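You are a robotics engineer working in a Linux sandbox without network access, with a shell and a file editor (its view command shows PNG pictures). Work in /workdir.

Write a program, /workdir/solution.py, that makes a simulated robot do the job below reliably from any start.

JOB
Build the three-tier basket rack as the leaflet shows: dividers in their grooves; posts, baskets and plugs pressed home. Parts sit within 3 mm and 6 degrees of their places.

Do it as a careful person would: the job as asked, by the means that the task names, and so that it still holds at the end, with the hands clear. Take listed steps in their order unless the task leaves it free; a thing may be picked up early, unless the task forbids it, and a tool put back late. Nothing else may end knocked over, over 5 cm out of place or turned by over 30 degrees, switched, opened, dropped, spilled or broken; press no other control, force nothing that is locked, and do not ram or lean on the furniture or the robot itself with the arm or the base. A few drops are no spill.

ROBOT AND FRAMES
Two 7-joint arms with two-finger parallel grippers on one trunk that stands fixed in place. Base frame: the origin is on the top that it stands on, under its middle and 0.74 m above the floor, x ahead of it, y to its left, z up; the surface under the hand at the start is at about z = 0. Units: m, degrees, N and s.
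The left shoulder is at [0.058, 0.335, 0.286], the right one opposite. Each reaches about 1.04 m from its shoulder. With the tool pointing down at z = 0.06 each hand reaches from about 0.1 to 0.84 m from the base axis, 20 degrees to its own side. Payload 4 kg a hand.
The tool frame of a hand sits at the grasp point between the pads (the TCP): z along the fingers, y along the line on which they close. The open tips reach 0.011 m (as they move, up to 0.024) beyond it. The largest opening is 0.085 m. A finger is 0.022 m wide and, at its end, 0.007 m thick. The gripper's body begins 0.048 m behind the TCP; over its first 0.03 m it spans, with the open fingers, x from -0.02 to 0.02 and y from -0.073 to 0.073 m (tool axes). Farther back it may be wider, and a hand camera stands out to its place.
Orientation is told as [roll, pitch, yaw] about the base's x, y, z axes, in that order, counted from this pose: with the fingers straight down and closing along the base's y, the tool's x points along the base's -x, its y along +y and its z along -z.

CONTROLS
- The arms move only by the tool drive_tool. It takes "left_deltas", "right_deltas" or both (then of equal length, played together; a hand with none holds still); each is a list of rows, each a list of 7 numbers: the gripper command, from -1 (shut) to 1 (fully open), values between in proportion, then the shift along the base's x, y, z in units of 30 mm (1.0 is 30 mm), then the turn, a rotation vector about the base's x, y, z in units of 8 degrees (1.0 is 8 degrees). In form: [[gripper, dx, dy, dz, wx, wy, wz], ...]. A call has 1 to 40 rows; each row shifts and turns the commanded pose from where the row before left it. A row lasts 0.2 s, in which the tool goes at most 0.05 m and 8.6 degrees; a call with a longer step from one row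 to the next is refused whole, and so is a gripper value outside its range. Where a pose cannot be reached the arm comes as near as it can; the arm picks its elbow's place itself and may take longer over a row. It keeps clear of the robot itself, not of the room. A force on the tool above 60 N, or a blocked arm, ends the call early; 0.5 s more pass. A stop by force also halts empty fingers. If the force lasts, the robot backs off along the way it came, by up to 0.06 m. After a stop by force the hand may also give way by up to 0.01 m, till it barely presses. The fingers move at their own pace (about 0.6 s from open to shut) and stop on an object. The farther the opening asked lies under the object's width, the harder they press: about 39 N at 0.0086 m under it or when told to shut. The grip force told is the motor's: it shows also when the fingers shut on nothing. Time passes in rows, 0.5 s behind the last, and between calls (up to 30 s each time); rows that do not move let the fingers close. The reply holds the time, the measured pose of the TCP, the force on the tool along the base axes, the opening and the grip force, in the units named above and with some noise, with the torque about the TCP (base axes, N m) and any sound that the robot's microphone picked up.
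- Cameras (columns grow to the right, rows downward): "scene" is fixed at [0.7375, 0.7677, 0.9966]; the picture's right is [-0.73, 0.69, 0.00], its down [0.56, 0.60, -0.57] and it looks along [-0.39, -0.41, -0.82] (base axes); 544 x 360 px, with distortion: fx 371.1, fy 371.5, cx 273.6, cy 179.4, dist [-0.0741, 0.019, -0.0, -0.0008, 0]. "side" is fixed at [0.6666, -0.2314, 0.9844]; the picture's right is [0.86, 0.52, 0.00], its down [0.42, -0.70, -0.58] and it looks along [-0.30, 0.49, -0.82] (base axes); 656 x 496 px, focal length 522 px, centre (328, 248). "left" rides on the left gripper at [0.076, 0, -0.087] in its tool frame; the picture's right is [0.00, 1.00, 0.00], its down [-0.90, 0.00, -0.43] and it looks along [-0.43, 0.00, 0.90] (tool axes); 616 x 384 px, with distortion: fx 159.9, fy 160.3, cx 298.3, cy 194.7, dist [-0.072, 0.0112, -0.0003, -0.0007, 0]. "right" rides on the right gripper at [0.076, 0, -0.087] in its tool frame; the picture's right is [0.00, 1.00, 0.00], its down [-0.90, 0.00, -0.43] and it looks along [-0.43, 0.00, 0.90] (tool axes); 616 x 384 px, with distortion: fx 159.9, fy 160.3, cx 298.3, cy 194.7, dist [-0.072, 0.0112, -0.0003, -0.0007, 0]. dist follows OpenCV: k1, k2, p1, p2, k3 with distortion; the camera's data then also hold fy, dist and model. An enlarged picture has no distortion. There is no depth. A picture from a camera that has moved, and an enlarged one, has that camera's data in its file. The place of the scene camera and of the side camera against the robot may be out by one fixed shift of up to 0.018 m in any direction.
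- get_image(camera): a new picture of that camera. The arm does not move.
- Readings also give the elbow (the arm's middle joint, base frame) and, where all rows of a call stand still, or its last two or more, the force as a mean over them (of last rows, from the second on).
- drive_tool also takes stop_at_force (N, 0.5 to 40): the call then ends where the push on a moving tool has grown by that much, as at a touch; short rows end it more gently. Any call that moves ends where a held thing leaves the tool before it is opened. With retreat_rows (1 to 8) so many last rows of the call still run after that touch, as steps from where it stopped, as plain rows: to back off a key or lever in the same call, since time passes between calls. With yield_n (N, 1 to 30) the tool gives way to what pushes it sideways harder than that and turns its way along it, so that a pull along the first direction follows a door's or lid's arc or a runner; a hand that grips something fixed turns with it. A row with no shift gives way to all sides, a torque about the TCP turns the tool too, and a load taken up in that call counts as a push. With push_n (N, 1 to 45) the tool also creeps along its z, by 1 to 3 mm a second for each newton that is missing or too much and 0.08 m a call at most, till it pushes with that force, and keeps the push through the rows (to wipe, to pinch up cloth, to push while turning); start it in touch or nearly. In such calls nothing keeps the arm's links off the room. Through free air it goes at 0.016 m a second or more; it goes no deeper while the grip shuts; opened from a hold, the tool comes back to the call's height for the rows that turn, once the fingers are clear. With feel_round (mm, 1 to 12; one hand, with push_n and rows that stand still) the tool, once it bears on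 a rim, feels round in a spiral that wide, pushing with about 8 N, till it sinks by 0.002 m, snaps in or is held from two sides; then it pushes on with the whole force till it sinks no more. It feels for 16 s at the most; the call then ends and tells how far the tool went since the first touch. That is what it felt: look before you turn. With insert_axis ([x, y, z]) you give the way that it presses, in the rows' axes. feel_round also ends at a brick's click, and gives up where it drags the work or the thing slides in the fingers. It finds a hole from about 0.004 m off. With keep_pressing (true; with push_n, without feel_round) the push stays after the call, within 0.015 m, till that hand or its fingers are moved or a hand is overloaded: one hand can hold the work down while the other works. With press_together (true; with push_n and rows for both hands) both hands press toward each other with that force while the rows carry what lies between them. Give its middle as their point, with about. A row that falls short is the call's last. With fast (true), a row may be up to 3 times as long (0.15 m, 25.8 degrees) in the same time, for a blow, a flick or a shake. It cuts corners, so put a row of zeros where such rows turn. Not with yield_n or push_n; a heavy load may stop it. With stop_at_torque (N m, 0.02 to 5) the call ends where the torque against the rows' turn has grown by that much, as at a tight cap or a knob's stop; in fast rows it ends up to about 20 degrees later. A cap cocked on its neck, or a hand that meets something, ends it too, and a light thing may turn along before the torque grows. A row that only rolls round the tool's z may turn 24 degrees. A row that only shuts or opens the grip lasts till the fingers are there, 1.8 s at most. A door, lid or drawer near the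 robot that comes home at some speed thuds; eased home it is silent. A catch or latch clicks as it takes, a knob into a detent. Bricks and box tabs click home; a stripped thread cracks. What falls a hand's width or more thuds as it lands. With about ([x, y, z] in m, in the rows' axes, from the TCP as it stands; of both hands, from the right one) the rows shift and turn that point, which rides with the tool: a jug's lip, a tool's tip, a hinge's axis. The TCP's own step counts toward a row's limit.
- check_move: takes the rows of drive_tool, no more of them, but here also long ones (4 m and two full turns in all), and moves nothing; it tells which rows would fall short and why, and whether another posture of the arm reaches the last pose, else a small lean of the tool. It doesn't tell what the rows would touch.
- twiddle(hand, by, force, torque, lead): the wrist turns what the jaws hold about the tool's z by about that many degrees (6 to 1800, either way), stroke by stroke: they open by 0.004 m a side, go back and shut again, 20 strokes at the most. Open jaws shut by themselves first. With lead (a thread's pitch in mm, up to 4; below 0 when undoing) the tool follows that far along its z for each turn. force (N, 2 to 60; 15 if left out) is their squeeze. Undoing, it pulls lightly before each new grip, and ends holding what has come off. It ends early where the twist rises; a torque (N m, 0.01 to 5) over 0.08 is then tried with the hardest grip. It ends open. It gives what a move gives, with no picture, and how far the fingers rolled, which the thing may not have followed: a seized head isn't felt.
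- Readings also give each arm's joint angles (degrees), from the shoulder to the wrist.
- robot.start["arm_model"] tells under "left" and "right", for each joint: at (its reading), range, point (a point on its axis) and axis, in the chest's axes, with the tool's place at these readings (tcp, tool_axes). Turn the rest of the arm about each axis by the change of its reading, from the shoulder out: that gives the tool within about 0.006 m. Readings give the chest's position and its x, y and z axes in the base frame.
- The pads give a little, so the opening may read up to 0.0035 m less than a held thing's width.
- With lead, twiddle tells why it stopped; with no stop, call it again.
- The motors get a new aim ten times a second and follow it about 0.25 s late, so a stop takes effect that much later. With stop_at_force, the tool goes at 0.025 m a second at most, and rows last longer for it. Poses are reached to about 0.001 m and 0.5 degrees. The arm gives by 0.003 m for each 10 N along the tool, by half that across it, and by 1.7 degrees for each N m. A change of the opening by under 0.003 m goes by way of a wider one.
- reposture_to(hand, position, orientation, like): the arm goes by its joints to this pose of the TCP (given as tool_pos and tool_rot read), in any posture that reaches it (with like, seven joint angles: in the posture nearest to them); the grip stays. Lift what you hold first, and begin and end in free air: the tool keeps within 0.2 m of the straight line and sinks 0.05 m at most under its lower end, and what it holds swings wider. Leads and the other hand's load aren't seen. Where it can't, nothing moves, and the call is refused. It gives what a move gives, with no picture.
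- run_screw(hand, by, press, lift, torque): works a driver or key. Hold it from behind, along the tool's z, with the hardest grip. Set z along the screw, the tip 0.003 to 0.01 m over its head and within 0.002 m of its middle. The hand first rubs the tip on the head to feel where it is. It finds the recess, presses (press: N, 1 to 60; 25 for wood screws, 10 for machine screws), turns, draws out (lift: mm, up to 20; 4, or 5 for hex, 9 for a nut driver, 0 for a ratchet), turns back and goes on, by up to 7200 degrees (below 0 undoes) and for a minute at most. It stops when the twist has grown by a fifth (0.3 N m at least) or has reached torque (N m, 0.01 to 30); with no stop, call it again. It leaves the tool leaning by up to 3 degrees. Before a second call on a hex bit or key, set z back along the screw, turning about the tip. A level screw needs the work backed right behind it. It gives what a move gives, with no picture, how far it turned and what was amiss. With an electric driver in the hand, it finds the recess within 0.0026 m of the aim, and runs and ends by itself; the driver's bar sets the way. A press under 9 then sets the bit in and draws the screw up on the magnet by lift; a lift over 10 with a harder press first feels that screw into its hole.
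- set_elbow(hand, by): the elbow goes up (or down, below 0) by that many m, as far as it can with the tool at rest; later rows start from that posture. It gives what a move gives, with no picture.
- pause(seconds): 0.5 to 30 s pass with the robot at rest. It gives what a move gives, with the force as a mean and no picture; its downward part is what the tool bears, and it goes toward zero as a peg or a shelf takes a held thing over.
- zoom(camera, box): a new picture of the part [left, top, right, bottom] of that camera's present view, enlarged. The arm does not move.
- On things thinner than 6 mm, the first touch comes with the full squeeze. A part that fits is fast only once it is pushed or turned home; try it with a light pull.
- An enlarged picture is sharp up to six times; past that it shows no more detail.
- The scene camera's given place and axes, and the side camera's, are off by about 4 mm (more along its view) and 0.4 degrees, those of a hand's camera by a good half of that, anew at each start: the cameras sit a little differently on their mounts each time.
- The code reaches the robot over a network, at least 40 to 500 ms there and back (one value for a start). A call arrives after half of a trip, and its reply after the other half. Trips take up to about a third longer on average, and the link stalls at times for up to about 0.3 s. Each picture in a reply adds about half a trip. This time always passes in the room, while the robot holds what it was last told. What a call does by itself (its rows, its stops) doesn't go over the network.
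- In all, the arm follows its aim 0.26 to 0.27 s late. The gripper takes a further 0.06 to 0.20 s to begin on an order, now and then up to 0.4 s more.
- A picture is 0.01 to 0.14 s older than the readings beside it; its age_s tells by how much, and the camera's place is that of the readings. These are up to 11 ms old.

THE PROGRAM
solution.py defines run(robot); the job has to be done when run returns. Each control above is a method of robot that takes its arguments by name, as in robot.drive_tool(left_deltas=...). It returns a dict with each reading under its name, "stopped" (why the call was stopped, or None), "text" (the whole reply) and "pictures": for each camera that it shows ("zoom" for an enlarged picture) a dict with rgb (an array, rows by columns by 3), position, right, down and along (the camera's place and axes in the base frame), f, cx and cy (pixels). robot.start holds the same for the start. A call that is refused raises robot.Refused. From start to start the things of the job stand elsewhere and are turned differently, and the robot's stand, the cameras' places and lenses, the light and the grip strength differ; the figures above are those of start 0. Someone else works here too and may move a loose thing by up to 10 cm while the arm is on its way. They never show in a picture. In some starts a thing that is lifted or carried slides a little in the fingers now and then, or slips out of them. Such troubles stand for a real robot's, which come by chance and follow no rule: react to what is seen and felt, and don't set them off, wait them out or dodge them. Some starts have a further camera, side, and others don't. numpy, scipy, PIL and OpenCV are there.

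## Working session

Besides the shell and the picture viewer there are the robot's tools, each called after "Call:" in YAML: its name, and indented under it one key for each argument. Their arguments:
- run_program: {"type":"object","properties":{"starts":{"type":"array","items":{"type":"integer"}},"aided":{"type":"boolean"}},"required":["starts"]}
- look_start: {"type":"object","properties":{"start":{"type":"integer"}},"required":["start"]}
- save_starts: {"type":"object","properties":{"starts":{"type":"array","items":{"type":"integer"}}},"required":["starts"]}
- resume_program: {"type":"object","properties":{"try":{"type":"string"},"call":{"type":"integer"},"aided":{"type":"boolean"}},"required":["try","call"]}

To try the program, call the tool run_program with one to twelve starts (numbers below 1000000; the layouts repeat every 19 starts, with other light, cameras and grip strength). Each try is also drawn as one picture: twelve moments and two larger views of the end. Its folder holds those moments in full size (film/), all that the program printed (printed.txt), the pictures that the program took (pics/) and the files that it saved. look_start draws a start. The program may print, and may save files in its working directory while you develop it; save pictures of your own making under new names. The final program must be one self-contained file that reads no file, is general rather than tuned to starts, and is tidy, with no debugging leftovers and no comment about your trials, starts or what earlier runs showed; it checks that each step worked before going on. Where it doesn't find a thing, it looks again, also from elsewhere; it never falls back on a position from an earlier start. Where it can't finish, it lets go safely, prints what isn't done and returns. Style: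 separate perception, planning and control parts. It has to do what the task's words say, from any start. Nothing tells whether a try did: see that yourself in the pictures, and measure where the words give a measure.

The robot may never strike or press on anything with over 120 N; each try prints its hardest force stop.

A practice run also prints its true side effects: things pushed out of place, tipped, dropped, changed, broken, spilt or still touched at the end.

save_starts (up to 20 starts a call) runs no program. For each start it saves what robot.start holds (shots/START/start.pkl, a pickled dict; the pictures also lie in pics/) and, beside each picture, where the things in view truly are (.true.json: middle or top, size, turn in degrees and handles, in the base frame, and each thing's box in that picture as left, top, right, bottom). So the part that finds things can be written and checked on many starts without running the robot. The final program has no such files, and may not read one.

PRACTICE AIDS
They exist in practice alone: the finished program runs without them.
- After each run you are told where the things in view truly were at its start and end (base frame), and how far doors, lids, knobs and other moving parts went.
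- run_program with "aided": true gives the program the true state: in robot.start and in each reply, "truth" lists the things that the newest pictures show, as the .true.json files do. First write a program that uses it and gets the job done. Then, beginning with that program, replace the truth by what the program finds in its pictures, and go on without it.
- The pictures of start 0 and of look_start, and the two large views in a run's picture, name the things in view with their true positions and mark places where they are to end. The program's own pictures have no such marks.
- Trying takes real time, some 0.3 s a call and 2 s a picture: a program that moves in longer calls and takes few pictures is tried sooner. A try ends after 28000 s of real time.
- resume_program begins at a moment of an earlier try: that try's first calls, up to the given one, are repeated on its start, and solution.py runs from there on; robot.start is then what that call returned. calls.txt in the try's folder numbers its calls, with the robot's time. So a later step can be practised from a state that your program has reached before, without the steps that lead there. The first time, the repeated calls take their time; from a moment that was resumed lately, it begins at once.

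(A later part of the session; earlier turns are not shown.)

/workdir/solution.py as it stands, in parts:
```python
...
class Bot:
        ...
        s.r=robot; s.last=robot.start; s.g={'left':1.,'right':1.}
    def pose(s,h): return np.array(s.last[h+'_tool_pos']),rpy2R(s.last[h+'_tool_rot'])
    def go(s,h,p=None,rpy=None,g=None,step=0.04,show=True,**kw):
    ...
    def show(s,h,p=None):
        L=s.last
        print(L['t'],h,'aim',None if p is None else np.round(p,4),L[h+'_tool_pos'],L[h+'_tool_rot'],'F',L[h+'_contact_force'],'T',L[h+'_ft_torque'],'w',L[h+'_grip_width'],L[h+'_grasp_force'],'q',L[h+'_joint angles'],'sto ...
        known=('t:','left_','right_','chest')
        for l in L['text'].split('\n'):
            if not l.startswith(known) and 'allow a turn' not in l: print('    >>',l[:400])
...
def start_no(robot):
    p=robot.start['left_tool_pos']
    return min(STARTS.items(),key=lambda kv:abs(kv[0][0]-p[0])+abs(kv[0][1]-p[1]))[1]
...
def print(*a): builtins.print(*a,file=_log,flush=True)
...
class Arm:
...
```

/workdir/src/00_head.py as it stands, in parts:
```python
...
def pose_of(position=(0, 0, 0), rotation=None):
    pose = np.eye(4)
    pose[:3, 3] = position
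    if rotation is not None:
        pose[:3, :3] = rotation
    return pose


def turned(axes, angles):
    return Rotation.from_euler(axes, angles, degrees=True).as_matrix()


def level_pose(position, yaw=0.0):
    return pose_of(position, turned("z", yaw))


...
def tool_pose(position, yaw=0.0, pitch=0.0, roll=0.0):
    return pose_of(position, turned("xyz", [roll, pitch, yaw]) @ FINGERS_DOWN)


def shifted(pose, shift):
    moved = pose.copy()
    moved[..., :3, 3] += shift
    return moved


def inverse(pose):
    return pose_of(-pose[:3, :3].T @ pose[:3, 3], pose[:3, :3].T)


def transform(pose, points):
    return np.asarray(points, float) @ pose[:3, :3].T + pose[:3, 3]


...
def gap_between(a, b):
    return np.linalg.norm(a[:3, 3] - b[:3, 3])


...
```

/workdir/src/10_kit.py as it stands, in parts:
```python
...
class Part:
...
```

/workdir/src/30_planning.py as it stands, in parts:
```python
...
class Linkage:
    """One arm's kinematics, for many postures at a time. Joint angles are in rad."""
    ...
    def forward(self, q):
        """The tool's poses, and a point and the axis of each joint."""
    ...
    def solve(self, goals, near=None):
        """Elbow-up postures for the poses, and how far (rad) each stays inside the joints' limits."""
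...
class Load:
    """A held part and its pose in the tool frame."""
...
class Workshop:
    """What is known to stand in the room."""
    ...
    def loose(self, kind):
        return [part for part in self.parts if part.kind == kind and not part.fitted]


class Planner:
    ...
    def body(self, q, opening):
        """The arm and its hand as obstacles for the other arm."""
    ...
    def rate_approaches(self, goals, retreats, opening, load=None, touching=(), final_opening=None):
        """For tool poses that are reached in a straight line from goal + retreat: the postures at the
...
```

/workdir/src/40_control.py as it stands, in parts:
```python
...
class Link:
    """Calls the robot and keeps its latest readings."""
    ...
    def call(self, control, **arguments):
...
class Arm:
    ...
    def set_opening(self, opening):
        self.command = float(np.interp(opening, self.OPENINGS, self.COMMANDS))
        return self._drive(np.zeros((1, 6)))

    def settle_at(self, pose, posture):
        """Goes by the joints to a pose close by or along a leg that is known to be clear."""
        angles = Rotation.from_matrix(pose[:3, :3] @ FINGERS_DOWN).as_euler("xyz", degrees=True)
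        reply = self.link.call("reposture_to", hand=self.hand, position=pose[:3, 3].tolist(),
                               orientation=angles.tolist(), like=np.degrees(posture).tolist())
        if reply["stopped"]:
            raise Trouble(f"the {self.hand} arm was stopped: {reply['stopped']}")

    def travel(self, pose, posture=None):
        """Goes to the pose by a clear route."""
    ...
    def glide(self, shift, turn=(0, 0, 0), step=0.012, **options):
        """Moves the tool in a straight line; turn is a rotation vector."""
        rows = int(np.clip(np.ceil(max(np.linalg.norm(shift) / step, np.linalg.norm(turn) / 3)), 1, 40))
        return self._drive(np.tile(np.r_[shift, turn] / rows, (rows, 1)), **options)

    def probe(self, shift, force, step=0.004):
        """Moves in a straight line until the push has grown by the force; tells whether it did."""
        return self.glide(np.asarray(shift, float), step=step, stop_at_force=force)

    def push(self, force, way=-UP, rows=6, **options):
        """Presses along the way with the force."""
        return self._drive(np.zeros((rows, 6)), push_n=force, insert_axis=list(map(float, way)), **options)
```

```bash
cd /workdir && cat >> src/30_planning.py <<'EOF'
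@dataclass
class Hold:
    """A way to hold a part: the tool's pose in the part's frame, and the opening to come with."""
    pose: np.ndarray
    opening: float
    width: float
    cost: float


def holds_for(kind):
    pitches = (0, -10, 10, -18, 18, -25, 25, -32, 32)
    if kind == "post":
        return [Hold(tool_pose((0, 0, -0.021), 0, pitch), 0.031, 0.017, abs(pitch) / 25) for pitch in pitches]
    if kind == "divider":
        return [Hold(tool_pose((0, 0, -0.001), 0, pitch), 0.022, 0.0025, abs(pitch) / 25) for pitch in pitches]
    if kind == "plug":
        return [Hold(tool_pose((0, 0, -0.011), 0, pitch) @ pose_of((0, 0, -0.022)), 0.042, 0.020, abs(pitch) / 12)
                for pitch in pitches]
    return [Hold(tool_pose((0, 0.071, -0.010), yaw, pitch), 0.044, 0.0245, abs(pitch) / 12)
            for yaw in (0, 180) for pitch in pitches[:7]]


def symmetries_of(kind):
    return np.array([level_pose((0, 0, 0), yaw) for yaw in range(0, 360, 15 if kind in ("post", "plug") else 180)])


HOVER = {"post": 0.072, "divider": 0.060, "plug": 0.050, "basket": 0.065}


@dataclass
class Transfer:
    """How one arm takes a part to its seat: the part's frames at both ends, turned to suit the hold."""
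    hand: str
    hold: Hold
    pick_turn: np.ndarray
    pick_posture: np.ndarray
    seat: np.ndarray
    seat_posture: np.ndarray
    cost: float


def margin_cost(margins):
    return np.where(margins > 0.0015, 4.0 * (1 - np.minimum(margins, 0.016) / 0.016) ** 2, np.inf)


def plan_transfer(planner, hand, posture, part, seats, receivers):
    """The cheapest hold and postures for this arm, or None."""
    turns, rise = symmetries_of(part.kind), HOVER[part.kind] * UP
    targets = np.concatenate([seat @ turns for seat in seats])
    best = None
    for hold in holds_for(part.kind):
        if best and best.cost < hold.cost + 1.0:
            continue
        load = Load(part, inverse(hold.pose))
        at_seat, seat_margin = planner.rate_approaches(targets @ hold.pose, rise, hold.width, load, receivers, hold.opening)
        if seat_margin.max() <= 0:
            continue
        at_part, part_margin = planner.rate_approaches(part.pose @ turns @ hold.pose, rise, hold.opening, None, [part])
        cost = (hold.cost + (margin_cost(part_margin) + 0.3 * np.abs(at_part - posture).max(1))[:, None]
                + margin_cost(seat_margin) + 0.4 * np.abs(at_part[:, None] - at_seat).max(2))
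        i, j = np.unravel_index(np.argmin(cost), cost.shape)
        if np.isfinite(cost[i, j]) and (best is None or cost[i, j] < best.cost):
            best = Transfer(hand, hold, turns[i], at_part[i], targets[j], at_seat[j], cost[i, j])
    return best


def plan_reach(planner, posture, goals, costs, retreat, opening, touching=()):
    """The cheapest of the tool poses that the empty hand reaches: (cost, pose, posture at the retreat), or None."""
    postures, margins = planner.rate_approaches(goals, retreat, opening, None, touching)
    cost = costs + margin_cost(margins) + 0.5 * np.abs(postures - posture).max(1)
    i = np.argmin(cost)
    return (cost[i], goals[i], postures[i]) if np.isfinite(cost[i]) else None


EOF
cat > dev/e1.py <<'EOF'
def truth_of(link, name, cam='scene'):
    r = link.call('get_image', camera=cam)
    log('TRUTH', [(t['centre'], t['yaw'], t['tilt'], t['foot_top_z']) for t in r.get('truth', []) if name in t['name']])
    return [t for t in r.get('truth', []) if name in t['name']]
def zoom_fixed(link, cam, pt, mag):
    p = link.robot.start['pictures'][cam] if cam in link.robot.start.get('pictures', {}) else link.call('get_image', camera=cam)['pictures'][cam]
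    H, W = p['rgb'].shape[:2]; c = np.array([p['right'], p['down'], p['along']]) @ (np.array(pt) - p['position']); u = c[:2] / c[2]
    u = u * p['f'] + [p['cx'], p['cy']]; w, hh = W / mag, H / mag
    l = np.clip(u[0] - w / 2, 0, W - w); t = np.clip(u[1] - hh / 2, 0, H - hh)
    r = link.call('zoom', camera=cam, box=[int(l), int(t), int(l + w), int(t + hh)])
    log('TRUTH', [(t['name'][-7:], t['centre'], t['yaw'], t['tilt'], t['foot_top_z']) for t in r.get('truth', []) if np.linalg.norm(np.array(t['centre'][:2]) - [0.218, 0.3]) < 0.14])
    return r
def world():
    W = Workshop()
    W.fixtures = [(pose_of((0.3, 0.3, -0.05)), (1, 1.5, 0.05), 0), (pose_of((0, 0, 0.5)), (0.01, 0.01, 0.5), 0.05),
                  (pose_of((0.035, 0.61, 0.14), turned('y', -25)), (0.01, 0.22, 0.16), 0)]
    B = {c: Part('basket', level_pose(p, 90), c) for c, p in (('blue', (0.218, 0.3, 0.072)), ('pink', (0.218, -0.005, 0.06)), ('yellow', (0.218, 0.605, 0.06)))}
    B['blue'].fitted = True
    W.parts = list(B.values()) + [Part('post', level_pose((x, y, 0.119))) for x in (0.35, 0.415) for y in (0.033, -0.013, -0.059, -0.105)] + [Part('divider', level_pose((0.385, y, 0.061))) for y in (0.55, 0.595, 0.64, 0.685)]
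    return W, B
PARK = {'left': tool_pose((0.36, 0.66, 0.36), -130), 'right': tool_pose((0.36, -0.36, 0.36), -100)}
class Exp:
    def __init__(s, robot):
        s.link = Link(robot); s.W, s.B = world(); s.arms = {h: Arm(s.link, h, s.W) for h in HANDS}
        s.parkq = {h: s.arms[h].linkage.solve(PARK[h])[0][0] for h in HANDS}
        s.n = start_no(robot)
    def other(s, h): return s.arms['left' if h == 'right' else 'right']
    def sync(s, parked=False):
        for h, a in s.arms.items():
            o = s.other(h); a.planner.other_arm = o.planner.body(s.parkq[o.hand] if parked else o.posture, 0.05)
    def use(s, h):
        o = s.other(h); s.sync()
        if gap_between(o.pose, PARK[o.hand]) > 0.02: o.travel(PARK[o.hand], s.parkq[o.hand])
        s.sync(); return s.arms[h]
    def fetch(s, part, seats, recv, hands=HANDS):
        s.sync(True); t0 = _time.process_time()
        plans = [p for h in hands for p in [plan_transfer(s.arms[h].planner, h, s.arms[h].posture, part, seats, recv)] if p]
        T = min(plans, key=lambda p: p.cost)
        log('=== PLAN', part.kind, part.pose[:3, 3], '->', T.seat[:3, 3], [(p.hand, round(p.cost, 2), round(p.hold.cost, 2)) for p in plans], np.degrees(T.pick_posture).round(), np.degrees(T.seat_posture).round(), 'cpu', round(_time.process_time() - t0, 1))
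        a = s.use(T.hand); H = HOVER[part.kind]
        a.set_opening(T.hold.opening)
        g = part.pose @ T.pick_turn @ T.hold.pose
        a.travel(shifted(g, H * UP), T.pick_posture)
        a.probe(-H * UP, 6)
        a.set_opening(0)
        a.load = Load(part, inverse(T.hold.pose))
        a.glide(H * UP, step=0.008)
        a.travel(shifted(T.seat @ T.hold.pose, H * UP), T.seat_posture)
        return a, T
    def near(s, a, T, dz, off=(0, 0, 0)):
        p = shifted(T.seat @ T.hold.pose, dz * UP + off); a.settle_at(p, a.linkage.solve(p, near=a.posture)[0][0])
    def depth(s, a, T): log('   above seat mm', ((a.pose[:3, 3] - (T.seat @ T.hold.pose)[:3, 3]) * 1000).round(1))
    def leave(s, a, T, part):
        a.set_opening(T.hold.opening); a.load = None; part.pose = T.seat; part.fitted = True
        a.glide(HOVER[part.kind] * UP)
    def divider(s, basket, x):
        part = s.W.loose('divider')[0]
        a, T = s.fetch(part, [basket.pose @ level_pose((x, 0, 0.004), 90)], [basket], ['left'])
        s.near(a, T, 0.04); zoom_fixed(s.link, 'side', T.seat[:3, 3], 4)
        a.probe(-0.046 * UP, 5); s.depth(a, T)
        a.probe(-0.006 * UP, 10); s.depth(a, T)
        s.leave(a, T, part); zoom_fixed(s.link, 'scene', T.seat[:3, 3], 4)
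    def post(s, basket, k):
        part = s.W.loose('post')[0]
        a, T = s.fetch(part, [basket.pose @ pose_of(SOCKETS[k] + (0, 0, TIER - SPIGOT))], [basket])
        s.near(a, T, 0.02)
        a.probe(-0.024 * UP, 4); s.depth(a, T)
        a.push(15); s.depth(a, T)
        s.leave(a, T, part)
    def press(s, pt, force, touching, hands=HANDS):
        s.sync(True)
        C = [(y, t) for t in (0, -12, -22) for y in range(0, 360, 30)]
        goals = np.array([tool_pose(pt, y, t) @ pose_of((0, 0, -0.024)) for y, t in C])
        plans = [(p, h) for h in hands for p in [plan_reach(s.arms[h].planner, s.arms[h].posture, goals, np.array([abs(t) / 10 for y, t in C]), 0.03 * UP, 0.0, touching)] if p]
        (c, g, q), h = min(plans, key=lambda p: p[0][0])
        log('=== PRESS', pt, h, c); a = s.use(h)
        if a.opening > 0.003: a.set_opening(0)
        a.travel(shifted(g, 0.03 * UP), q)
        a.probe(-0.034 * UP, 3); log('   above', ((a.pose[:3, 3] - g[:3, 3]) * 1000).round(1))
        for f in force:
            a.push(f); log('   above', ((a.pose[:3, 3] - g[:3, 3]) * 1000).round(1))
        a.glide(0.035 * UP)
    def basket(s, part, below):
        posts = [p for p in s.W.parts if p.kind == 'post' and p.fitted]
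        a, T = s.fetch(part, [below.pose @ pose_of((0, 0, TIER))], posts + [below])
        s.near(a, T, 0.025); zoom_fixed(s.link, 'scene', T.seat[:3, 3], 3)
        a.probe(-0.028 * UP, 4); s.depth(a, T); zoom_fixed(s.link, 'scene', T.seat[:3, 3], 3)
        if s.n in (3, 7):
            a.push(12); s.depth(a, T); zoom_fixed(s.link, 'scene', T.seat[:3, 3], 3)
        s.leave(a, T, part); zoom_fixed(s.link, 'scene', T.seat[:3, 3], 3)
        if s.n in (5, 7):
            s.press(transform(part.pose, (0, 0, -0.045)), (15, 30, 44), [part], ['left']); zoom_fixed(s.link, 'scene', T.seat[:3, 3], 3)
        for k in (0, 3, 1, 2):
            s.press(transform(part.pose, SOCKETS[k]), (12, 25), [part] + posts, ['left'])
        zoom_fixed(s.link, 'scene', T.seat[:3, 3], 3)
    def plug(s, basket, free):
        part = s.W.loose('plug')[0]
        seats = [basket.pose @ pose_of(SOCKETS[k] + (0, 0, PLUG_DOME)) for k in free]
        posts = [p for p in s.W.parts if p.kind == 'post' and p.fitted]
        a, T = s.fetch(part, seats, [basket] + posts)
        free.pop(int(np.argmin([gap_between(x, T.seat) for x in seats])))
        s.near(a, T, 0.02); s.link.call('zoom', camera=a.hand, box=[198, 130, 398, 255])
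        a.probe(-0.024 * UP, 4); s.depth(a, T)
        a.push(15); s.depth(a, T)
        s.leave(a, T, part)
        s.press(T.seat[:3, 3], (12, 25), [part], [a.hand])
def run(robot):
    e = Exp(robot); B = e.B
    try:
        seen = {}
        for pt in ((0.4, 0.4, 0), (0.42, 0.15, 0), (0.42, -0.1, 0), (0.2, 0.15, 0)):
            for t in zoom_fixed(e.link, 'side', pt, 3).get('truth', []):
                if 'plug' in t['name']: seen[tuple(t['centre'])] = t
        log(list(seen)); e.W.parts += [Part('plug', level_pose((*c[:2], t['foot_top_z'][1]))) for c, t in seen.items()]
        e.divider(B['blue'], -0.04); e.divider(B['blue'], 0.04)
        for k in (2, 0, 3, 1): e.post(B['blue'], k)
        e.basket(B['pink'], B['blue']); e.divider(B['pink'], 0)
        for k in (2, 0, 3, 1): e.post(B['pink'], k)
        e.basket(B['yellow'], B['pink']); e.divider(B['yellow'], 0)
        free = [0, 1, 2, 3]
        for i in range(len(seen)): e.plug(B['yellow'], free)
        e.use('left'); e.use('right'); zoom_fixed(e.link, 'scene', (0.218, 0.3, 0.2), 2.5); zoom_fixed(e.link, 'side', (0.218, 0.3, 0.2), 2.5)
    except Exception:
        import traceback; log(traceback.format_exc())
EOF
cat > dev/fake.py <<'EOF'
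"""dry run of solution.py with an ideal robot (no physics, no pictures)"""
import sys,os,pickle,numpy as np,time,importlib.util
os.makedirs('/workdir/tmp/fake',exist_ok=True); os.chdir('/workdir/tmp/fake')
sp=importlib.util.spec_from_file_location('sol','/workdir/solution.py'); S=importlib.util.module_from_spec(sp); sys.modules['sol']=S; sp.loader.exec_module(S)
class Fake:
    class Refused(Exception): pass
    def __init__(s,n,plugs):
        s.start=pickle.load(open(f'/workdir/shots/{n}/start.pkl','rb')); s.r=dict(s.start); s.r['text']=''; s.L={h:S.Linkage(s.start,h) for h in S.HANDS}; s.plugs=plugs
        s.q={h:np.radians(s.start[h+'_joint angles']) for h in S.HANDS}
    def out(s,h):
        P=s.L[h].forward(s.q[h])[0][0]
        s.r[h+'_tool_pos']=P[:3,3].round(4).tolist(); s.r[h+'_tool_rot']=S.Rotation.from_matrix(P[:3,:3]@S.FINGERS_DOWN).as_euler('xyz',degrees=True).round(1).tolist(); s.r[h+'_joint angles']=np.degrees(s.q[h]).round(1).tolist()
        return dict(s.r,pictures={})
    def reposture_to(s,hand,position,orientation,like):
        s.r['t']+=0.5+0.052*np.abs(np.array(like)-np.degrees(s.q[hand])).max(); s.q[hand]=np.radians(like); return s.out(hand)
    def drive_tool(s,left_deltas=None,right_deltas=None,**kw):
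        h='left' if left_deltas else 'right'; rows=np.array(left_deltas or right_deltas); P=s.L[h].forward(s.q[h])[0][0]
        P[:3,3]+=rows[:,1:4].sum(0)*0.03; s.q[h]=s.L[h].solve(P,near=s.q[h])[0][0]; s.r['t']+=0.2*len(rows)+0.6
        s.r[h+'_grip_width']=float(np.interp(rows[-1,0],S.Arm.COMMANDS,S.Arm.OPENINGS)); return s.out(h)
    def zoom(s,camera,box): return dict(s.r,pictures={},truth=[dict(name='plug',centre=list(p),yaw=0,tilt=0,foot_top_z=[0,p[2]]) for p in s.plugs])
    def get_image(s,camera): return s.zoom(camera,0)
t=time.time(); S.run(Fake(int(sys.argv[1]),[(0.171,0.147,0.035),(0.488,-0.151,0.023),(0.323,0.308,0.035),(0.49,0.437,0.023)])); print('wall',time.time()-t)
EOF
dev/build dev/e1.py && python dev/fake.py 3 && grep -E '===|Trace|Error|Trouble|line' tmp/fake/log.txt | cut -c1-250; tail -3 tmp/fake/log.txt | cut -c1-200; grep -c repos tmp/fake/log.txt; grep ' t=' tmp/fake/log.txt | tail -1
```

```text
749 solution.py
wall 27.321791172027588
=== PLAN divider [0.385 0.55  0.061] -> [0.218 0.26  0.076] [('left', np.float64(2.29), 1.0)] [-49.  21.   0. 132. -62.  21. -74.] [ 13.  19.   0. 130.  -7.  56.  -8.] cpu 1.1
=== PLAN divider [0.385 0.595 0.061] -> [0.218 0.34  0.076] [('left', np.float64(1.98), 1.0)] [-30.  42.   0.  87.  13.  73.  24.] [ -2.  18.   0. 132.   1.  56.   1.] cpu 0.6
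=== PLAN post [0.35  0.033 0.119] -> [0.284 0.41  0.165] [('left', np.float64(1.12), 0.0), ('right', np.float64(1.78), 0.72)] [ 46.  23.   0. 104.  -0.  52.  14.] [-20.  -3.   0. 128.  -0.  55. -40.] cpu 1.5
=== PLAN post [ 0.35  -0.013  0.119] -> [0.284 0.19  0.165] [('left', np.float64(0.76), 0.0), ('right', np.float64(0.73), 0.0)] [ 47.  25.   0. 102.   0.  53.  43.] [67. 39.  0. 67.  0. 74.  8.] cpu 0.5
=== PLAN post [ 0.35  -0.059  0.119] -> [0.152 0.41  0.165] [('left', np.float64(2.48), 1.28), ('right', np.float64(4.55), 1.28)] [ 38.  23.   0. 117. -55.  31. -82.] [-44.   9.   0. 126.  -1.  77.  -1.] cpu 3.4
=== PLAN post [ 0.35  -0.105  0.119] -> [0.152 0.19  0.165] [('left', np.float64(1.8), 0.72), ('right', np.float64(0.91), 0.0)] [ 38.  18.   0. 113.   0.  49.  52.] [80. 34.  0. 77.  0. 69. 10.] cpu 1.3
=== PLAN basket [ 0.218 -0.005  0.06 ] -> [0.218 0.3   0.177] [('left', np.float64(0.88), 0.0), ('right', np.float64(0.79), 0.0)] [ 55.  27.   0. 112.   0.  41.  35.] [70. 58.  0. 25.  0. 96. 20.] cpu 0.6
=== PRESS [0.152 0.41  0.177] left 1.991859021201909
=== PRESS [0.284 0.19  0.177] left 0.6041511995989564
=== PRESS [0.284 0.41  0.177] left 0.4512935950580387
=== PRESS [0.152 0.19  0.177] left 1.5440388635391487
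=== PLAN divider [0.385 0.64  0.061] -> [0.218 0.3   0.181] [('left', np.float64(1.61), 0.4)] [-39.  36.   0.  94.   7.  58.  35.] [  8.  -8.   0. 128.  -1.  70.  -7.] cpu 0.5
Traceback (most recent call last):
  File "/workdir/solution.py", line 743, in run
  File "/workdir/solution.py", line 690, in post
  File "/workdir/solution.py", line 663, in fetch
ValueError: min() iterable argument is empty
    T = min(plans, key=lambda p: p.cost)
ValueError: min() iterable argument is empty

54
#149 t=258.0 l drive g=-0.48 d=[ 0.  0. 60.] n=5 {} -> [0.218, 0.3, 0.228] [-0.0, -10.0, -180.0] F[0.2, -0.8, 1.0] T[0.0, 0.02, 0.01] w=0.022 
```

```bash
cd /workdir && python - <<'EOF'
import re
s=open('dev/e1.py').read()
s=s.replace("(0, 0, TIER - SPIGOT))], [basket])","(0, 0, TIER - SPIGOT))], [basket] + [p for p in s.W.parts if p.kind == 'post' and p.fitted and p.pose[2, 3] < basket.pose[2, 3]])")
s=s.replace("round(p.cost, 2), round","round(float(p.cost), 2), round")
open('dev/e1.py','w').write(s)
EOF
dev/build dev/e1.py && python dev/fake.py 3 && grep -E '===|Trace|Error|Trouble|line' tmp/fake/log.txt | cut -c1-250 | tail -32;  grep -c repos tmp/fake/log.txt; grep ' t=' tmp/fake/log.txt | tail -1
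```

```text
749 solution.py
wall 61.050382137298584
=== PLAN divider [0.385 0.55  0.061] -> [0.218 0.26  0.076] [('left', 2.29, 1.0)] [-49.  21.   0. 132. -62.  21. -74.] [ 13.  19.   0. 130.  -7.  56.  -8.] cpu 1.1
=== PLAN divider [0.385 0.595 0.061] -> [0.218 0.34  0.076] [('left', 1.98, 1.0)] [-30.  42.   0.  87.  13.  73.  24.] [ -2.  18.   0. 132.   1.  56.   1.] cpu 0.6
=== PLAN post [0.35  0.033 0.119] -> [0.284 0.41  0.165] [('left', 1.12, 0.0), ('right', 1.78, 0.72)] [ 46.  23.   0. 104.  -0.  52.  14.] [-20.  -3.   0. 128.  -0.  55. -40.] cpu 1.3
=== PLAN post [ 0.35  -0.013  0.119] -> [0.284 0.19  0.165] [('left', 0.76, 0.0), ('right', 0.73, 0.0)] [ 47.  25.   0. 102.   0.  53.  43.] [67. 39.  0. 67.  0. 74.  8.] cpu 0.5
=== PLAN post [ 0.35  -0.059  0.119] -> [0.152 0.41  0.165] [('left', 2.48, 1.28), ('right', 4.55, 1.28)] [ 38.  23.   0. 117. -55.  31. -82.] [-44.   9.   0. 126.  -1.  77.  -1.] cpu 3.0
=== PLAN post [ 0.35  -0.105  0.119] -> [0.152 0.19  0.165] [('left', 1.8, 0.72), ('right', 0.91, 0.0)] [ 38.  18.   0. 113.   0.  49.  52.] [80. 34.  0. 77.  0. 69. 10.] cpu 1.3
=== PLAN basket [ 0.218 -0.005  0.06 ] -> [0.218 0.3   0.177] [('left', 0.88, 0.0), ('right', 0.79, 0.0)] [ 55.  27.   0. 112.   0.  41.  35.] [70. 58.  0. 25.  0. 96. 20.] cpu 0.6
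=== PRESS [0.152 0.41  0.177] left 1.991859021201909
=== PRESS [0.284 0.19  0.177] left 0.6041511995989564
=== PRESS [0.284 0.41  0.177] left 0.4512935950580387
=== PRESS [0.152 0.19  0.177] left 1.5440388635391487
=== PLAN divider [0.385 0.64  0.061] -> [0.218 0.3   0.181] [('left', 1.61, 0.4)] [-39.  36.   0.  94.   7.  58.  35.] [  8.  -8.   0. 128.  -1.  70.  -7.] cpu 0.5
=== PLAN post [0.415 0.033 0.119] -> [0.152 0.19  0.27 ] [('left', 0.74, 0.0), ('right', 0.72, 0.0)] [46. 34.  0. 86.  0. 60. 44.] [80. 31.  0. 63.  0. 87. 70.] cpu 0.5
=== PLAN post [ 0.415 -0.013  0.119] -> [0.152 0.41  0.27 ] [('left', 1.3, 0.0)] [44. 32.  0. 89. -0. 59. 46.] [-42. -27.   0. 123.  -0.  85. -33.] cpu 1.4
=== PLAN post [ 0.415 -0.059  0.119] -> [0.284 0.19  0.27 ] [('left', 0.97, 0.0), ('right', 0.76, 0.0)] [37. 27.  0. 98.  0. 55. 53.] [67. 37.  0. 52.  0. 91.  8.] cpu 0.5
=== PLAN post [ 0.415 -0.105  0.119] -> [0.284 0.41  0.27 ] [('left', 1.22, 0.0), ('right', 2.28, 1.0)] [ 51.  41.   0.  73.  -0.  66. -96.] [-20.  -9.   0. 112.  -0.  77. -25.] cpu 2.2
=== PLAN basket [0.218 0.605 0.06 ] -> [0.218 0.3   0.282] [('left', 0.6, 0.0)] [-50.  23.   0. 119.  -0.  38. -40.] [  7. -11.   0. 110.  -0.  80. -97.] cpu 2.9
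=== PRESS [0.152 0.41  0.282] left 0.426167650540585
=== PRESS [0.284 0.19  0.282] left 0.6407970946627688
=== PRESS [0.284 0.41  0.282] left 0.4512910635665982
=== PRESS [0.152 0.19  0.282] left 0.6658371711201434
=== PLAN divider [0.385 0.685 0.061] -> [0.218 0.3   0.286] [('left', 1.11, 0.0)] [-48.  35.   0.  95.  -0.  50.  48.] [ 10. -21.   0. 116.  -0.  86. -10.] cpu 0.2
=== PLAN plug [0.171 0.147 0.035] -> [0.284 0.19  0.295] [('left', 2.66, 2.08), ('right', 3.33, 2.08)] [ 65.  29.   0. 123.   5.  52.   6.] [56.  4.  0. 99. 19. 94. 48.] cpu 5.5
=== PRESS [0.284 0.19  0.295] left 0.3988138164482574
=== PLAN plug [ 0.488 -0.151  0.023] -> [0.152 0.19  0.295] [('left', 1.52, 0.0), ('right', 0.93, 0.0)] [ 23.  36.   0. 101.   0.  43. 112.] [80. 31.  0. 56.  0. 93. 70.] cpu 0.7
=== PRESS [0.152 0.19  0.295] right 0.19687858694946875
=== PLAN plug [0.323 0.308 0.035] -> [0.284 0.41  0.295] [('left', 2.63, 2.08), ('right', 5.19, 2.67)] [  3.  33.   0. 113.  -1.  58.  -2.] [-2.  5.  0. 98. 13. 98. 31.] cpu 4.2
=== PRESS [0.284 0.41  0.295] left 0.34947581410138767
=== PLAN plug [0.49  0.437 0.023] -> [0.152 0.41  0.295] [('left', 0.98, 0.0)] [-14.  35.   0. 105.  -0.  41.  29.] [-42. -27.   0. 116.  -0.  91. -18.] cpu 1.5
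=== PRESS [0.152 0.41  0.295] left 0.19640546059415176
123
#347 t=606.9 l repos err=[0. 0. 0.] dq=0.0 -> [0.36, 0.66, 0.36] [0.0, 0.0, -130.0] F[0.2, -0.8, 1.0] T[0.0, 0.02, 0.01] w=0.0 
```

```bash
cd /workdir && sed -i 's/@ pose_of((0, 0, -0.022)), 0.042/@ pose_of((0, 0, -0.024)), 0.042/' src/30_planning.py && dev/build dev/e1.py
```

```text
749 solution.py
```

Call:
run_program:
  starts: [3,5,7,15]
  aided: true

```text
start 3: the program ran to its end; ended at 610 s after 310 calls; force stops 0; side effects: desk cap on the floor; picture: runs/011_start3/film.png
truly, at the start (base frame, m): grey divider middle [0.385, 0.55, 0.037], turned 90.0 degrees; grey divider middle [0.385, 0.595, 0.037], turned 90.0 degrees; grey divider middle [0.385, 0.64, 0.037], turned 90.0 degrees; grey divider middle [0.385, 0.685, 0.037], turned 90.0 degrees; pink basket middle [0.218, -0.005, 0.036], turned 90.0 degrees; yellow basket middle [0.218, 0.605, 0.036], turned 90.0 degrees; short post middle [0.415, -0.105, 0.067], turned 90.0 degrees; short post middle [0.415, -0.059, 0.067], turned 90.0 degrees; short post middle [0.415, -0.013, 0.067], turned 90.0 degrees; short post middle [0.415, 0.033, 0.067], turned 90.0 degrees; short post middle [0.35, -0.105, 0.067], turned 90.0 degrees; short post middle [0.35, -0.059, 0.067], turned 90.0 degrees; short post middle [0.35, -0.013, 0.067], turned 90.0 degrees; short post middle [0.35, 0.033, 0.067], turned 90.0 degrees; domed plug middle [0.411, 0.44, 0.024], turned -37.0 degrees; domed plug middle [0.459, 0.082, 0.024], turned 163.0 degrees
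truly, at the end (base frame, m): grey divider middle [0.218, 0.262, 0.052], turned -90.0 degrees; grey divider middle [0.217, 0.342, 0.052], turned 90.0 degrees; grey divider middle [0.216, 0.301, 0.156], turned 90.0 degrees; grey divider middle [0.229, 0.33, 0.229], turned -84.0 degrees; pink basket middle [0.218, 0.301, 0.153], turned 90.0 degrees; yellow basket middle [0.234, 0.331, 0.204], turned 90.0 degrees; short post middle [0.448, 0.49, 0.02], turned 121.0 degrees; short post middle [0.405, 0.37, 0.02], turned -39.0 degrees; short post middle [0.273, 0.337, 0.191], turned 26.0 degrees; short post middle [0.228, 0.137, 0.02], turned 74.0 degrees; short post middle [0.152, 0.191, 0.113], turned 90.0 degrees; short post middle [0.152, 0.411, 0.113], turned 46.0 degrees; short post middle [0.284, 0.191, 0.113], turned 75.0 degrees; short post middle [0.284, 0.411, 0.113], turned -151.0 degrees; domed plug middle [0.276, 0.417, 0.191], turned -73.0 degrees; domed plug middle [0.152, 0.191, 0.178], turned 169.0 degrees

start 5: the program ran to its end; ended at 774 s after 322 calls; force stops 0; side effects: none; picture: runs/011_start5/film.png
truly, at the start (base frame, m): grey divider middle [0.385, 0.55, 0.037], turned 90.0 degrees; grey divider middle [0.385, 0.595, 0.037], turned 90.0 degrees; grey divider middle [0.385, 0.64, 0.037], turned 90.0 degrees; grey divider middle [0.385, 0.685, 0.037], turned 90.0 degrees; pink basket middle [0.218, -0.005, 0.036], turned 90.0 degrees; yellow basket middle [0.218, 0.605, 0.036], turned 90.0 degrees; short post middle [0.415, -0.105, 0.067], turned 90.0 degrees; short post middle [0.415, -0.059, 0.067], turned 90.0 degrees; short post middle [0.415, -0.013, 0.067], turned 90.0 degrees; short post middle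 [0.415, 0.033, 0.067], turned 90.0 degrees; short post middle [0.35, -0.105, 0.067], turned 90.0 degrees; short post middle [0.35, -0.059, 0.067], turned 90.0 degrees; short post middle [0.35, -0.013, 0.067], turned 90.0 degrees; short post middle [0.35, 0.033, 0.067], turned 90.0 degrees; domed plug middle [0.489, -0.167, 0.012], turned -53.0 degrees; domed plug middle [0.406, 0.322, 0.024], turned 110.0 degrees
truly, at the end (base frame, m): grey divider middle [0.219, 0.26, 0.052], turned -90.0 degrees; grey divider middle [0.218, 0.34, 0.052], turned 90.0 degrees; grey divider middle [0.219, 0.301, 0.156], turned 90.0 degrees; grey divider middle [0.219, 0.3, 0.261], turned 90.0 degrees; pink basket middle [0.219, 0.3, 0.153], turned 90.0 degrees; yellow basket middle [0.219, 0.3, 0.258], turned 90.0 degrees; short post middle [0.284, 0.411, 0.217], turned -135.0 degrees; short post middle [0.285, 0.191, 0.218], turned 75.0 degrees; short post middle [0.152, 0.41, 0.218], turned 121.0 degrees; short post middle [0.153, 0.19, 0.218], turned 120.0 degrees; short post middle [0.153, 0.19, 0.113], turned 90.0 degrees; short post middle [0.152, 0.41, 0.113], turned 45.0 degrees; short post middle [0.285, 0.19, 0.113], turned 75.0 degrees; short post middle [0.284, 0.41, 0.113], turned 90.0 degrees; domed plug middle [0.285, 0.191, 0.283], turned -52.0 degrees; domed plug middle [0.427, 0.409, 0.024], turned 104.0 degrees

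start 7: the program ran to its end; ended at 692 s after 326 calls; force stops 0; side effects: none; picture: runs/011_start7/film.png
truly, at the start (base frame, m): grey divider middle [0.385, 0.55, 0.037], turned 90.0 degrees; grey divider middle [0.385, 0.595, 0.037], turned 90.0 degrees; grey divider middle [0.385, 0.64, 0.037], turned 90.0 degrees; grey divider middle [0.385, 0.685, 0.037], turned 90.0 degrees; pink basket middle [0.218, -0.005, 0.036], turned 90.0 degrees; yellow basket middle [0.218, 0.605, 0.036], turned 90.0 degrees; short post middle [0.415, -0.105, 0.067], turned 90.0 degrees; short post middle [0.415, -0.059, 0.067], turned 90.0 degrees; short post middle [0.415, -0.013, 0.067], turned 90.0 degrees; short post middle [0.415, 0.033, 0.067], turned 90.0 degrees; short post middle [0.35, -0.105, 0.067], turned 90.0 degrees; short post middle [0.35, -0.059, 0.067], turned 90.0 degrees; short post middle [0.35, -0.013, 0.067], turned 90.0 degrees; short post middle [0.35, 0.033, 0.067], turned 90.0 degrees; domed plug middle [0.171, 0.147, 0.024], turned 69.0 degrees; domed plug middle [0.488, -0.151, 0.012], turned -72.0 degrees
truly, at the end (base frame, m): grey divider middle [0.22, 0.26, 0.052], turned -90.0 degrees; grey divider middle [0.22, 0.34, 0.052], turned 90.0 degrees; grey divider middle [0.22, 0.301, 0.156], turned 90.0 degrees; grey divider middle [0.221, 0.3, 0.261], turned 90.0 degrees; pink basket middle [0.219, 0.301, 0.153], turned 90.0 degrees; yellow basket middle [0.219, 0.301, 0.258], turned 90.0 degrees; short post middle [0.286, 0.41, 0.218], turned 89.0 degrees; short post middle [0.284, 0.19, 0.218], turned 74.0 degrees; short post middle [0.154, 0.411, 0.218], turned 90.0 degrees; short post middle [0.152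, 0.191, 0.218], turned 89.0 degrees; short post middle [0.152, 0.191, 0.113], turned 90.0 degrees; short post middle [0.153, 0.411, 0.113], turned 44.0 degrees; short post middle [0.284, 0.19, 0.113], turned 75.0 degrees; short post middle [0.286, 0.41, 0.113], turned 89.0 degrees; domed plug middle [0.248, 0.163, 0.024], turned 74.0 degrees; domed plug middle [0.152, 0.191, 0.283], turned -57.0 degrees

start 15: the program ran to its end; ended at 668 s after 306 calls; force stops 0; side effects: none; picture: runs/011_start15/film.png
truly, at the start (base frame, m): grey divider middle [0.385, 0.55, 0.037], turned 90.0 degrees; grey divider middle [0.385, 0.595, 0.037], turned 90.0 degrees; grey divider middle [0.385, 0.64, 0.037], turned 90.0 degrees; grey divider middle [0.385, 0.685, 0.037], turned 90.0 degrees; pink basket middle [0.218, -0.005, 0.036], turned 90.0 degrees; yellow basket middle [0.218, 0.605, 0.036], turned 90.0 degrees; short post middle [0.415, -0.105, 0.067], turned 90.0 degrees; short post middle [0.415, -0.059, 0.067], turned 90.0 degrees; short post middle [0.415, -0.013, 0.067], turned 90.0 degrees; short post middle [0.415, 0.033, 0.067], turned 90.0 degrees; short post middle [0.35, -0.105, 0.067], turned 90.0 degrees; short post middle [0.35, -0.059, 0.067], turned 90.0 degrees; short post middle [0.35, -0.013, 0.067], turned 90.0 degrees; short post middle [0.35, 0.033, 0.067], turned 90.0 degrees; domed plug middle [0.381, 0.376, 0.024], turned 40.0 degrees; domed plug middle [0.487, 0.01, 0.012], turned -170.0 degrees
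truly, at the end (base frame, m): grey divider middle [0.22, 0.259, 0.052], turned -90.0 degrees; grey divider middle [0.22, 0.339, 0.052], turned 90.0 degrees; grey divider middle [0.218, 0.3, 0.156], turned 90.0 degrees; grey divider middle [0.219, 0.3, 0.261], turned 90.0 degrees; pink basket middle [0.219, 0.3, 0.153], turned 90.0 degrees; yellow basket middle [0.219, 0.3, 0.258], turned 90.0 degrees; short post middle [0.286, 0.41, 0.218], turned 90.0 degrees; short post middle [0.285, 0.19, 0.218], turned 75.0 degrees; short post middle [0.154, 0.411, 0.218], turned 147.0 degrees; short post middle [0.153, 0.191, 0.218], turned 89.0 degrees; short post middle [0.153, 0.19, 0.113], turned 90.0 degrees; short post middle [0.154, 0.41, 0.113], turned 44.0 degrees; short post middle [0.285, 0.19, 0.113], turned 75.0 degrees; short post middle [0.286, 0.41, 0.113], turned 120.0 degrees; domed plug middle [0.285, 0.19, 0.283], turned -5.0 degrees; domed plug middle [0.153, 0.191, 0.283], turned -169.0 degrees
```

```bash
cd /workdir; cat > dev/lg <<'EOF'
#!/bin/bash
# dev/lg RUN [width] : compact log
sed -E "s/ T\[[^]]*\]//; s/'insert_axis': \[[^]]*\]//; s/stop_at_force/sf/; s/ \{\}//; s/\[ +/[/g; s/  +/ /g" runs/$1/log.txt | cut -c1-${2:-200}
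EOF
dev/lg 011_start5 190 | grep -v 'repos err' | sed -n '1,75p'
```

```text
#1 zoom {'camera': 'side', 'box': [244, 141, 462, 307]}
TRUTH []
#2 zoom {'camera': 'side', 'box': [209, 219, 427, 385]}
TRUTH []
#3 zoom {'camera': 'side', 'box': [157, 313, 375, 478]}
TRUTH []
#4 zoom {'camera': 'side', 'box': [132, 185, 351, 350]}
TRUTH []
[(0.489, -0.167, 0.012), (0.406, 0.322, 0.024)]
=== PLAN divider [0.385 0.55 0.061] -> [0.218 0.26 0.076] [('left', 2.21, 1.0)] [-49. 21. 0. 132. -62. 21. -74.] [13. 19. 0. 130. -7. 56. -8.] cpu 0.8
#7 t=10.9 l drive g=-0.48 d=[0. 0. 0.] n=1 -> [0.3649, 0.5482, 0.3559] [0.0, 0.0, 0.0] F[-0.4, 0.5, 0.0] w=0.0222 
 newkeys {'right_mean force': '[-0.14, -0.06, -0.02]', "left joints allow a turn about the tool's z of": '[320.0, -30.0]', 'left_mean force': '[0.1, 0.33, 0.15]'}
#10 t=20.7 l drive g=-0.48 d=[0. 0. -60.] n=15 {'sf': 6} -> [0.3852, 0.5496, 0.0597] [0.1, -25.1, -0.1] F[0.5, 0.2, 0.3] w=0.0222 
#11 t=22.3 l drive g=-1.00 d=[0. 0. 0.] n=1 -> [0.3852, 0.5497, 0.06] [0.2, -25.2, -0.1] F[-0.1, 0.1, 0.0] w=0.0025 
#12 t=25.0 l drive g=-1.00 d=[0. 0. 60.] n=8 -> [0.3848, 0.5497, 0.1198] [-0.1, -24.9, 0.1] F[0.8, 1.1, 0.1] w=0.0025 
#17 zoom {'camera': 'side', 'box': [184, 159, 348, 283]}
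TRUTH [('divider', [0.218, 0.26, 0.092], -90.0, 0, [0.067, 0.117])]
#18 t=38.6 l drive g=-1.00 d=[0. 0. -46.] n=12 {'sf': 5} -> [0.2178, 0.2592, 0.075] [-0.1, -25.0, -180.0] F[-0.4, 0.0, 0.5] w=0.0025 STOP:stopped in row 12 (left hand): the force on the tool
 >> stopped in row 12 (left hand): the force on the tool changed by as much as was asked; the commanded pose now lies on the row's line, as far along as the tool got
 newkeys {'stopped in row 12 (left hand)': 'the force on the tool changed by as much as was asked; the commanded pose now li'}
 above seat mm [-0.2 -0.8 0. ]
#19 t=40.2 l drive g=-1.00 d=[0. 0. -6.] n=2 {'sf': 10} -> [0.2181, 0.2592, 0.075] [-0.1, -25.0, -179.9] F[0.8, 0.2, 1.2] w=0.0025 STOP:stopped in row 2 (left hand): the force on the tool ch
 >> stopped in row 2 (left hand): the force on the tool changed by as much as was asked; the commanded pose now lies on the row's line, as far along as the tool got
 newkeys {'stopped in row 2 (left hand)': 'the force on the tool changed by as much as was asked; the commanded pose now li'}
 above seat mm [0.1 -0.8 0. ]
#20 t=41.7 l drive g=-0.48 d=[0. 0. 0.] n=1 -> [0.218, 0.2592, 0.075] [-0.1, -25.0, -179.9] F[0.3, -1.2, 0.1] w=0.0223 
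#21 t=43.7 l drive g=-0.48 d=[0. 0. 60.] n=5 -> [0.2185, 0.2596, 0.1349] [0.0, -24.9, -180.0] F[-0.7, -0.2, 1.0] w=0.0223 
#22 zoom {'camera': 'scene', 'box': [212, 113, 348, 203]}
TRUTH [('divider', [0.218, 0.259, 0.052], -90.0, 0, [0.027, 0.076])]
=== PLAN divider [0.385 0.595 0.061] -> [0.218 0.34 0.076] [('left', 1.97, 1.0)] [-30. 42. 0. 87. 13. 73. 24.] [-2. 18. 0. 132. 1. 56. 1.] cpu 0.7
#23 t=46.4 l drive g=-0.48 d=[0. 0. 0.] n=1 -> [0.2182, 0.2596, 0.1346] [-0.1, -25.0, -179.9] F[-0.2, 0.5, 0.7] w=0.0223 
#25 t=53.7 l drive g=-0.48 d=[0. 0. -60.] n=15 {'sf': 6} -> [0.3848, 0.5944, 0.0589] [0.2, -25.1, 179.9] F[0.5, 0.4, -0.1] w=0.0223 
#26 t=55.4 l drive g=-1.00 d=[0. 0. 0.] n=1 -> [0.385, 0.5945, 0.0592] [0.2, -25.0, 179.9] F[-0.1, 0.3, 0.3] w=0.0022 
#27 t=58.0 l drive g=-1.00 d=[0. 0. 60.] n=8 -> [0.3859, 0.5949, 0.1203] [0.2, -24.9, 180.0] F[-0.6, 0.4, -0.6] w=0.0022 
#31 zoom {'camera': 'side', 'box': [199, 137, 363, 261]}
TRUTH [('divider', [0.218, 0.259, 0.052], -90.0, 0, [0.027, 0.076]), ('divider', [0.218, 0.34, 0.092], 90.0, 0, [0.068, 0.117])]
#32 t=68.5 l drive g=-1.00 d=[0. 0. -46.] n=12 {'sf': 5} -> [0.2182, 0.3401, 0.0745] [-0.2, -25.0, 179.9] F[-0.5, 0.1, -0.1] w=0.0022 STOP:stopped in row 12 (left hand): the force on the too
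 >> stopped in row 12 (left hand): the force on the tool changed by as much as was asked; the commanded pose now lies on the row's line, as far along as the tool got
 above seat mm [0.2 0.1 -0.5]
#33 t=70.1 l drive g=-1.00 d=[0. 0. -6.] n=2 {'sf': 10} -> [0.2182, 0.34, 0.0745] [-0.2, -25.0, 179.9] F[0.6, -0.3, 0.5] w=0.0022 STOP:stopped in row 2 (left hand): the force on the tool cha
 >> stopped in row 2 (left hand): the force on the tool changed by as much as was asked; the commanded pose now lies on the row's line, as far along as the tool got
 above seat mm [0.2 0. -0.5]
#34 t=71.7 l drive g=-0.48 d=[0. 0. 0.] n=1 -> [0.2182, 0.34, 0.0744] [-0.2, -25.0, 179.9] F[-0.3, -0.7, -0.5] w=0.0222 
#35 t=73.8 l drive g=-0.48 d=[0. 0. 60.] n=5 -> [0.217, 0.3397, 0.1341] [-0.2, -24.9, 180.0] F[0.1, -0.3, 0.3] w=0.0222 
#36 zoom {'camera': 'scene', 'box': [230, 126, 366, 216]}
TRUTH [('divider', [0.218, 0.259, 0.052], -90.0, 0, [0.027, 0.076]), ('divider', [0.218, 0.34, 0.052], 90.0, 0, [0.027, 0.076])]
=== PLAN post [0.35 0.033 0.119] -> [0.284 0.41 0.165] [('left', 1.12, 0.0), ('right', 1.77, 0.72)] [46. 23. 0. 104. 0. 52. 44.] [-20. -3. 0. 128. 0. 55. 110.] cpu 1.5
#37 t=77.5 l drive g=-0.27 d=[0. 0. 0.] n=1 -> [0.217, 0.3396, 0.1339] [-0.2, -25.0, 180.0] F[0.1, 0.1, 0.4] w=0.0306 
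#39 t=85.5 l drive g=-0.27 d=[0. 0. -72.] n=18 {'sf': 6} -> [0.3491, 0.0327, 0.0978] [0.0, -0.1, 89.9] F[0.1, 0.6, 0.6] w=0.0306 
#40 t=87.1 l drive g=-1.00 d=[0. 0. 0.] n=1 -> [0.3491, 0.0326, 0.0982] [0.0, 0.0, 89.9] F[-0.4, 0.6, 0.5] w=0.0167 
#41 t=89.9 l drive g=-1.00 d=[0. 0. 72.] n=9 -> [0.35, 0.0329, 0.1693] [0.0, 0.0, 89.9] F[0.7, 0.4, 0.6] w=0.0167 
#45 t=99.8 l drive g=-1.00 d=[0. 0. -24.] n=6 {'sf': 4} -> [0.2839, 0.4097, 0.1502] [0.0, 0.0, 89.9] F[-0.6, -0.1, -0.9] w=0.0167 STOP:stopped in row 6 (left hand): the force on the tool cha
 >> stopped in row 6 (left hand): the force on the tool changed by as much as was asked; the commanded pose now lies on the row's line, as far along as the tool got
 newkeys {'stopped in row 6 (left hand)': 'the force on the tool changed by as much as was asked; the commanded pose now li'}
 above seat mm [-0.1 -0.3 6.2]
#46 t=102.0 l drive g=-1.00 d=[0. 0. 0.] n=6 {'push_n': 15, } -> [0.2847, 0.4099, 0.144] [0.1, 0.0, 89.9] F[-1.3, -1.0, 14.4] w=0.0167 
 >> heard: snap
 newkeys {'heard': 'snap'}
 above seat mm [0.7 -0.1 0. ]
#47 t=104.0 l drive g=-0.27 d=[0. 0. 0.] n=1 -> [0.2845, 0.4099, 0.144] [0.0, -0.1, 89.9] F[-0.4, -1.2, -0.5] w=0.0314 
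#48 t=106.1 l drive g=-0.27 d=[0. 0. 72.] n=6 -> [0.2842, 0.4091, 0.2102] [-0.1, -0.1, 89.9] F[0.5, -0.4, -0.7] w=0.0314 
=== PLAN post [0.35 -0.013 0.119] -> [0.284 0.19 0.165] [('left', 0.75, 0.0), ('right', 0.69, 0.0)] [47. 25. 0. 102. -0. 53. 43.] [67. 39. 0. 67. -0. 74. 8.] cpu 0.6
#50 t=115.6 r drive g=-0.27 d=[0. 0. 0.] n=1 -> [0.3595, -0.3601, 0.3595] [0.0, 0.1, -100.1] F[0.6, 0.4, -1.2] w=0.0304 
 newkeys {"right joints allow a turn about the tool's z of": '[260.0, -90.0]'}
#52 t=123.9 r drive g=-0.27 d=[0. 0. -72.] n=18 {'sf': 6} -> [0.3502, -0.013, 0.0982] [0.1, 0.0, -90.2] F[0.1, -0.2, 0.0] w=0.0304 
#53 t=125.3 r drive g=-1.00 d=[0. 0. 0.] n=1 -> [0.3501, -0.0131, 0.0983] [0.1, 0.0, -89.9] F[0.4, 0.0, 0.3] w=0.0167 
#54 t=128.1 r drive g=-1.00 d=[0. 0. 72.] n=9 -> [0.351, -0.0127, 0.1712] [0.1, 0.1, -89.9] F[0.4, 0.5, -0.1] w=0.0167 
#57 t=134.7 r drive g=-1.00 d=[0. 0. -24.] n=6 {'sf': 4} -> [0.2841, 0.1899, 0.1514] [-0.1, -0.1, -104.9] F[-0.2, 0.8, -0.5] w=0.0167 STOP:stopped in row 5 (right hand): the force on the too
 >> stopped in row 5 (right hand): the force on the tool changed by as much as was asked; the commanded pose now lies on the row's line, as far along as the tool got
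 newkeys {'stopped in row 5 (right hand)': 'the force on the tool changed by as much as was asked; the commanded pose now li'}
 above seat mm [0.1 -0.1 7.4]
#58 t=136.9 r drive g=-1.00 d=[0. 0. 0.] n=6 {'push_n': 15, } -> [0.2844, 0.1905, 0.144] [0.0, 0.0, -104.9] F[-0.4, -4.0, 16.0] w=0.0167 
 >> heard: snap
 above seat mm [0.4 0.5 0. ]
#59 t=139.0 r drive g=-0.27 d=[0. 0. 0.] n=1 -> [0.2842, 0.1904, 0.144] [-0.1, -0.1, -104.9] F[0.0, -0.4, -0.1] w=0.0313 
```

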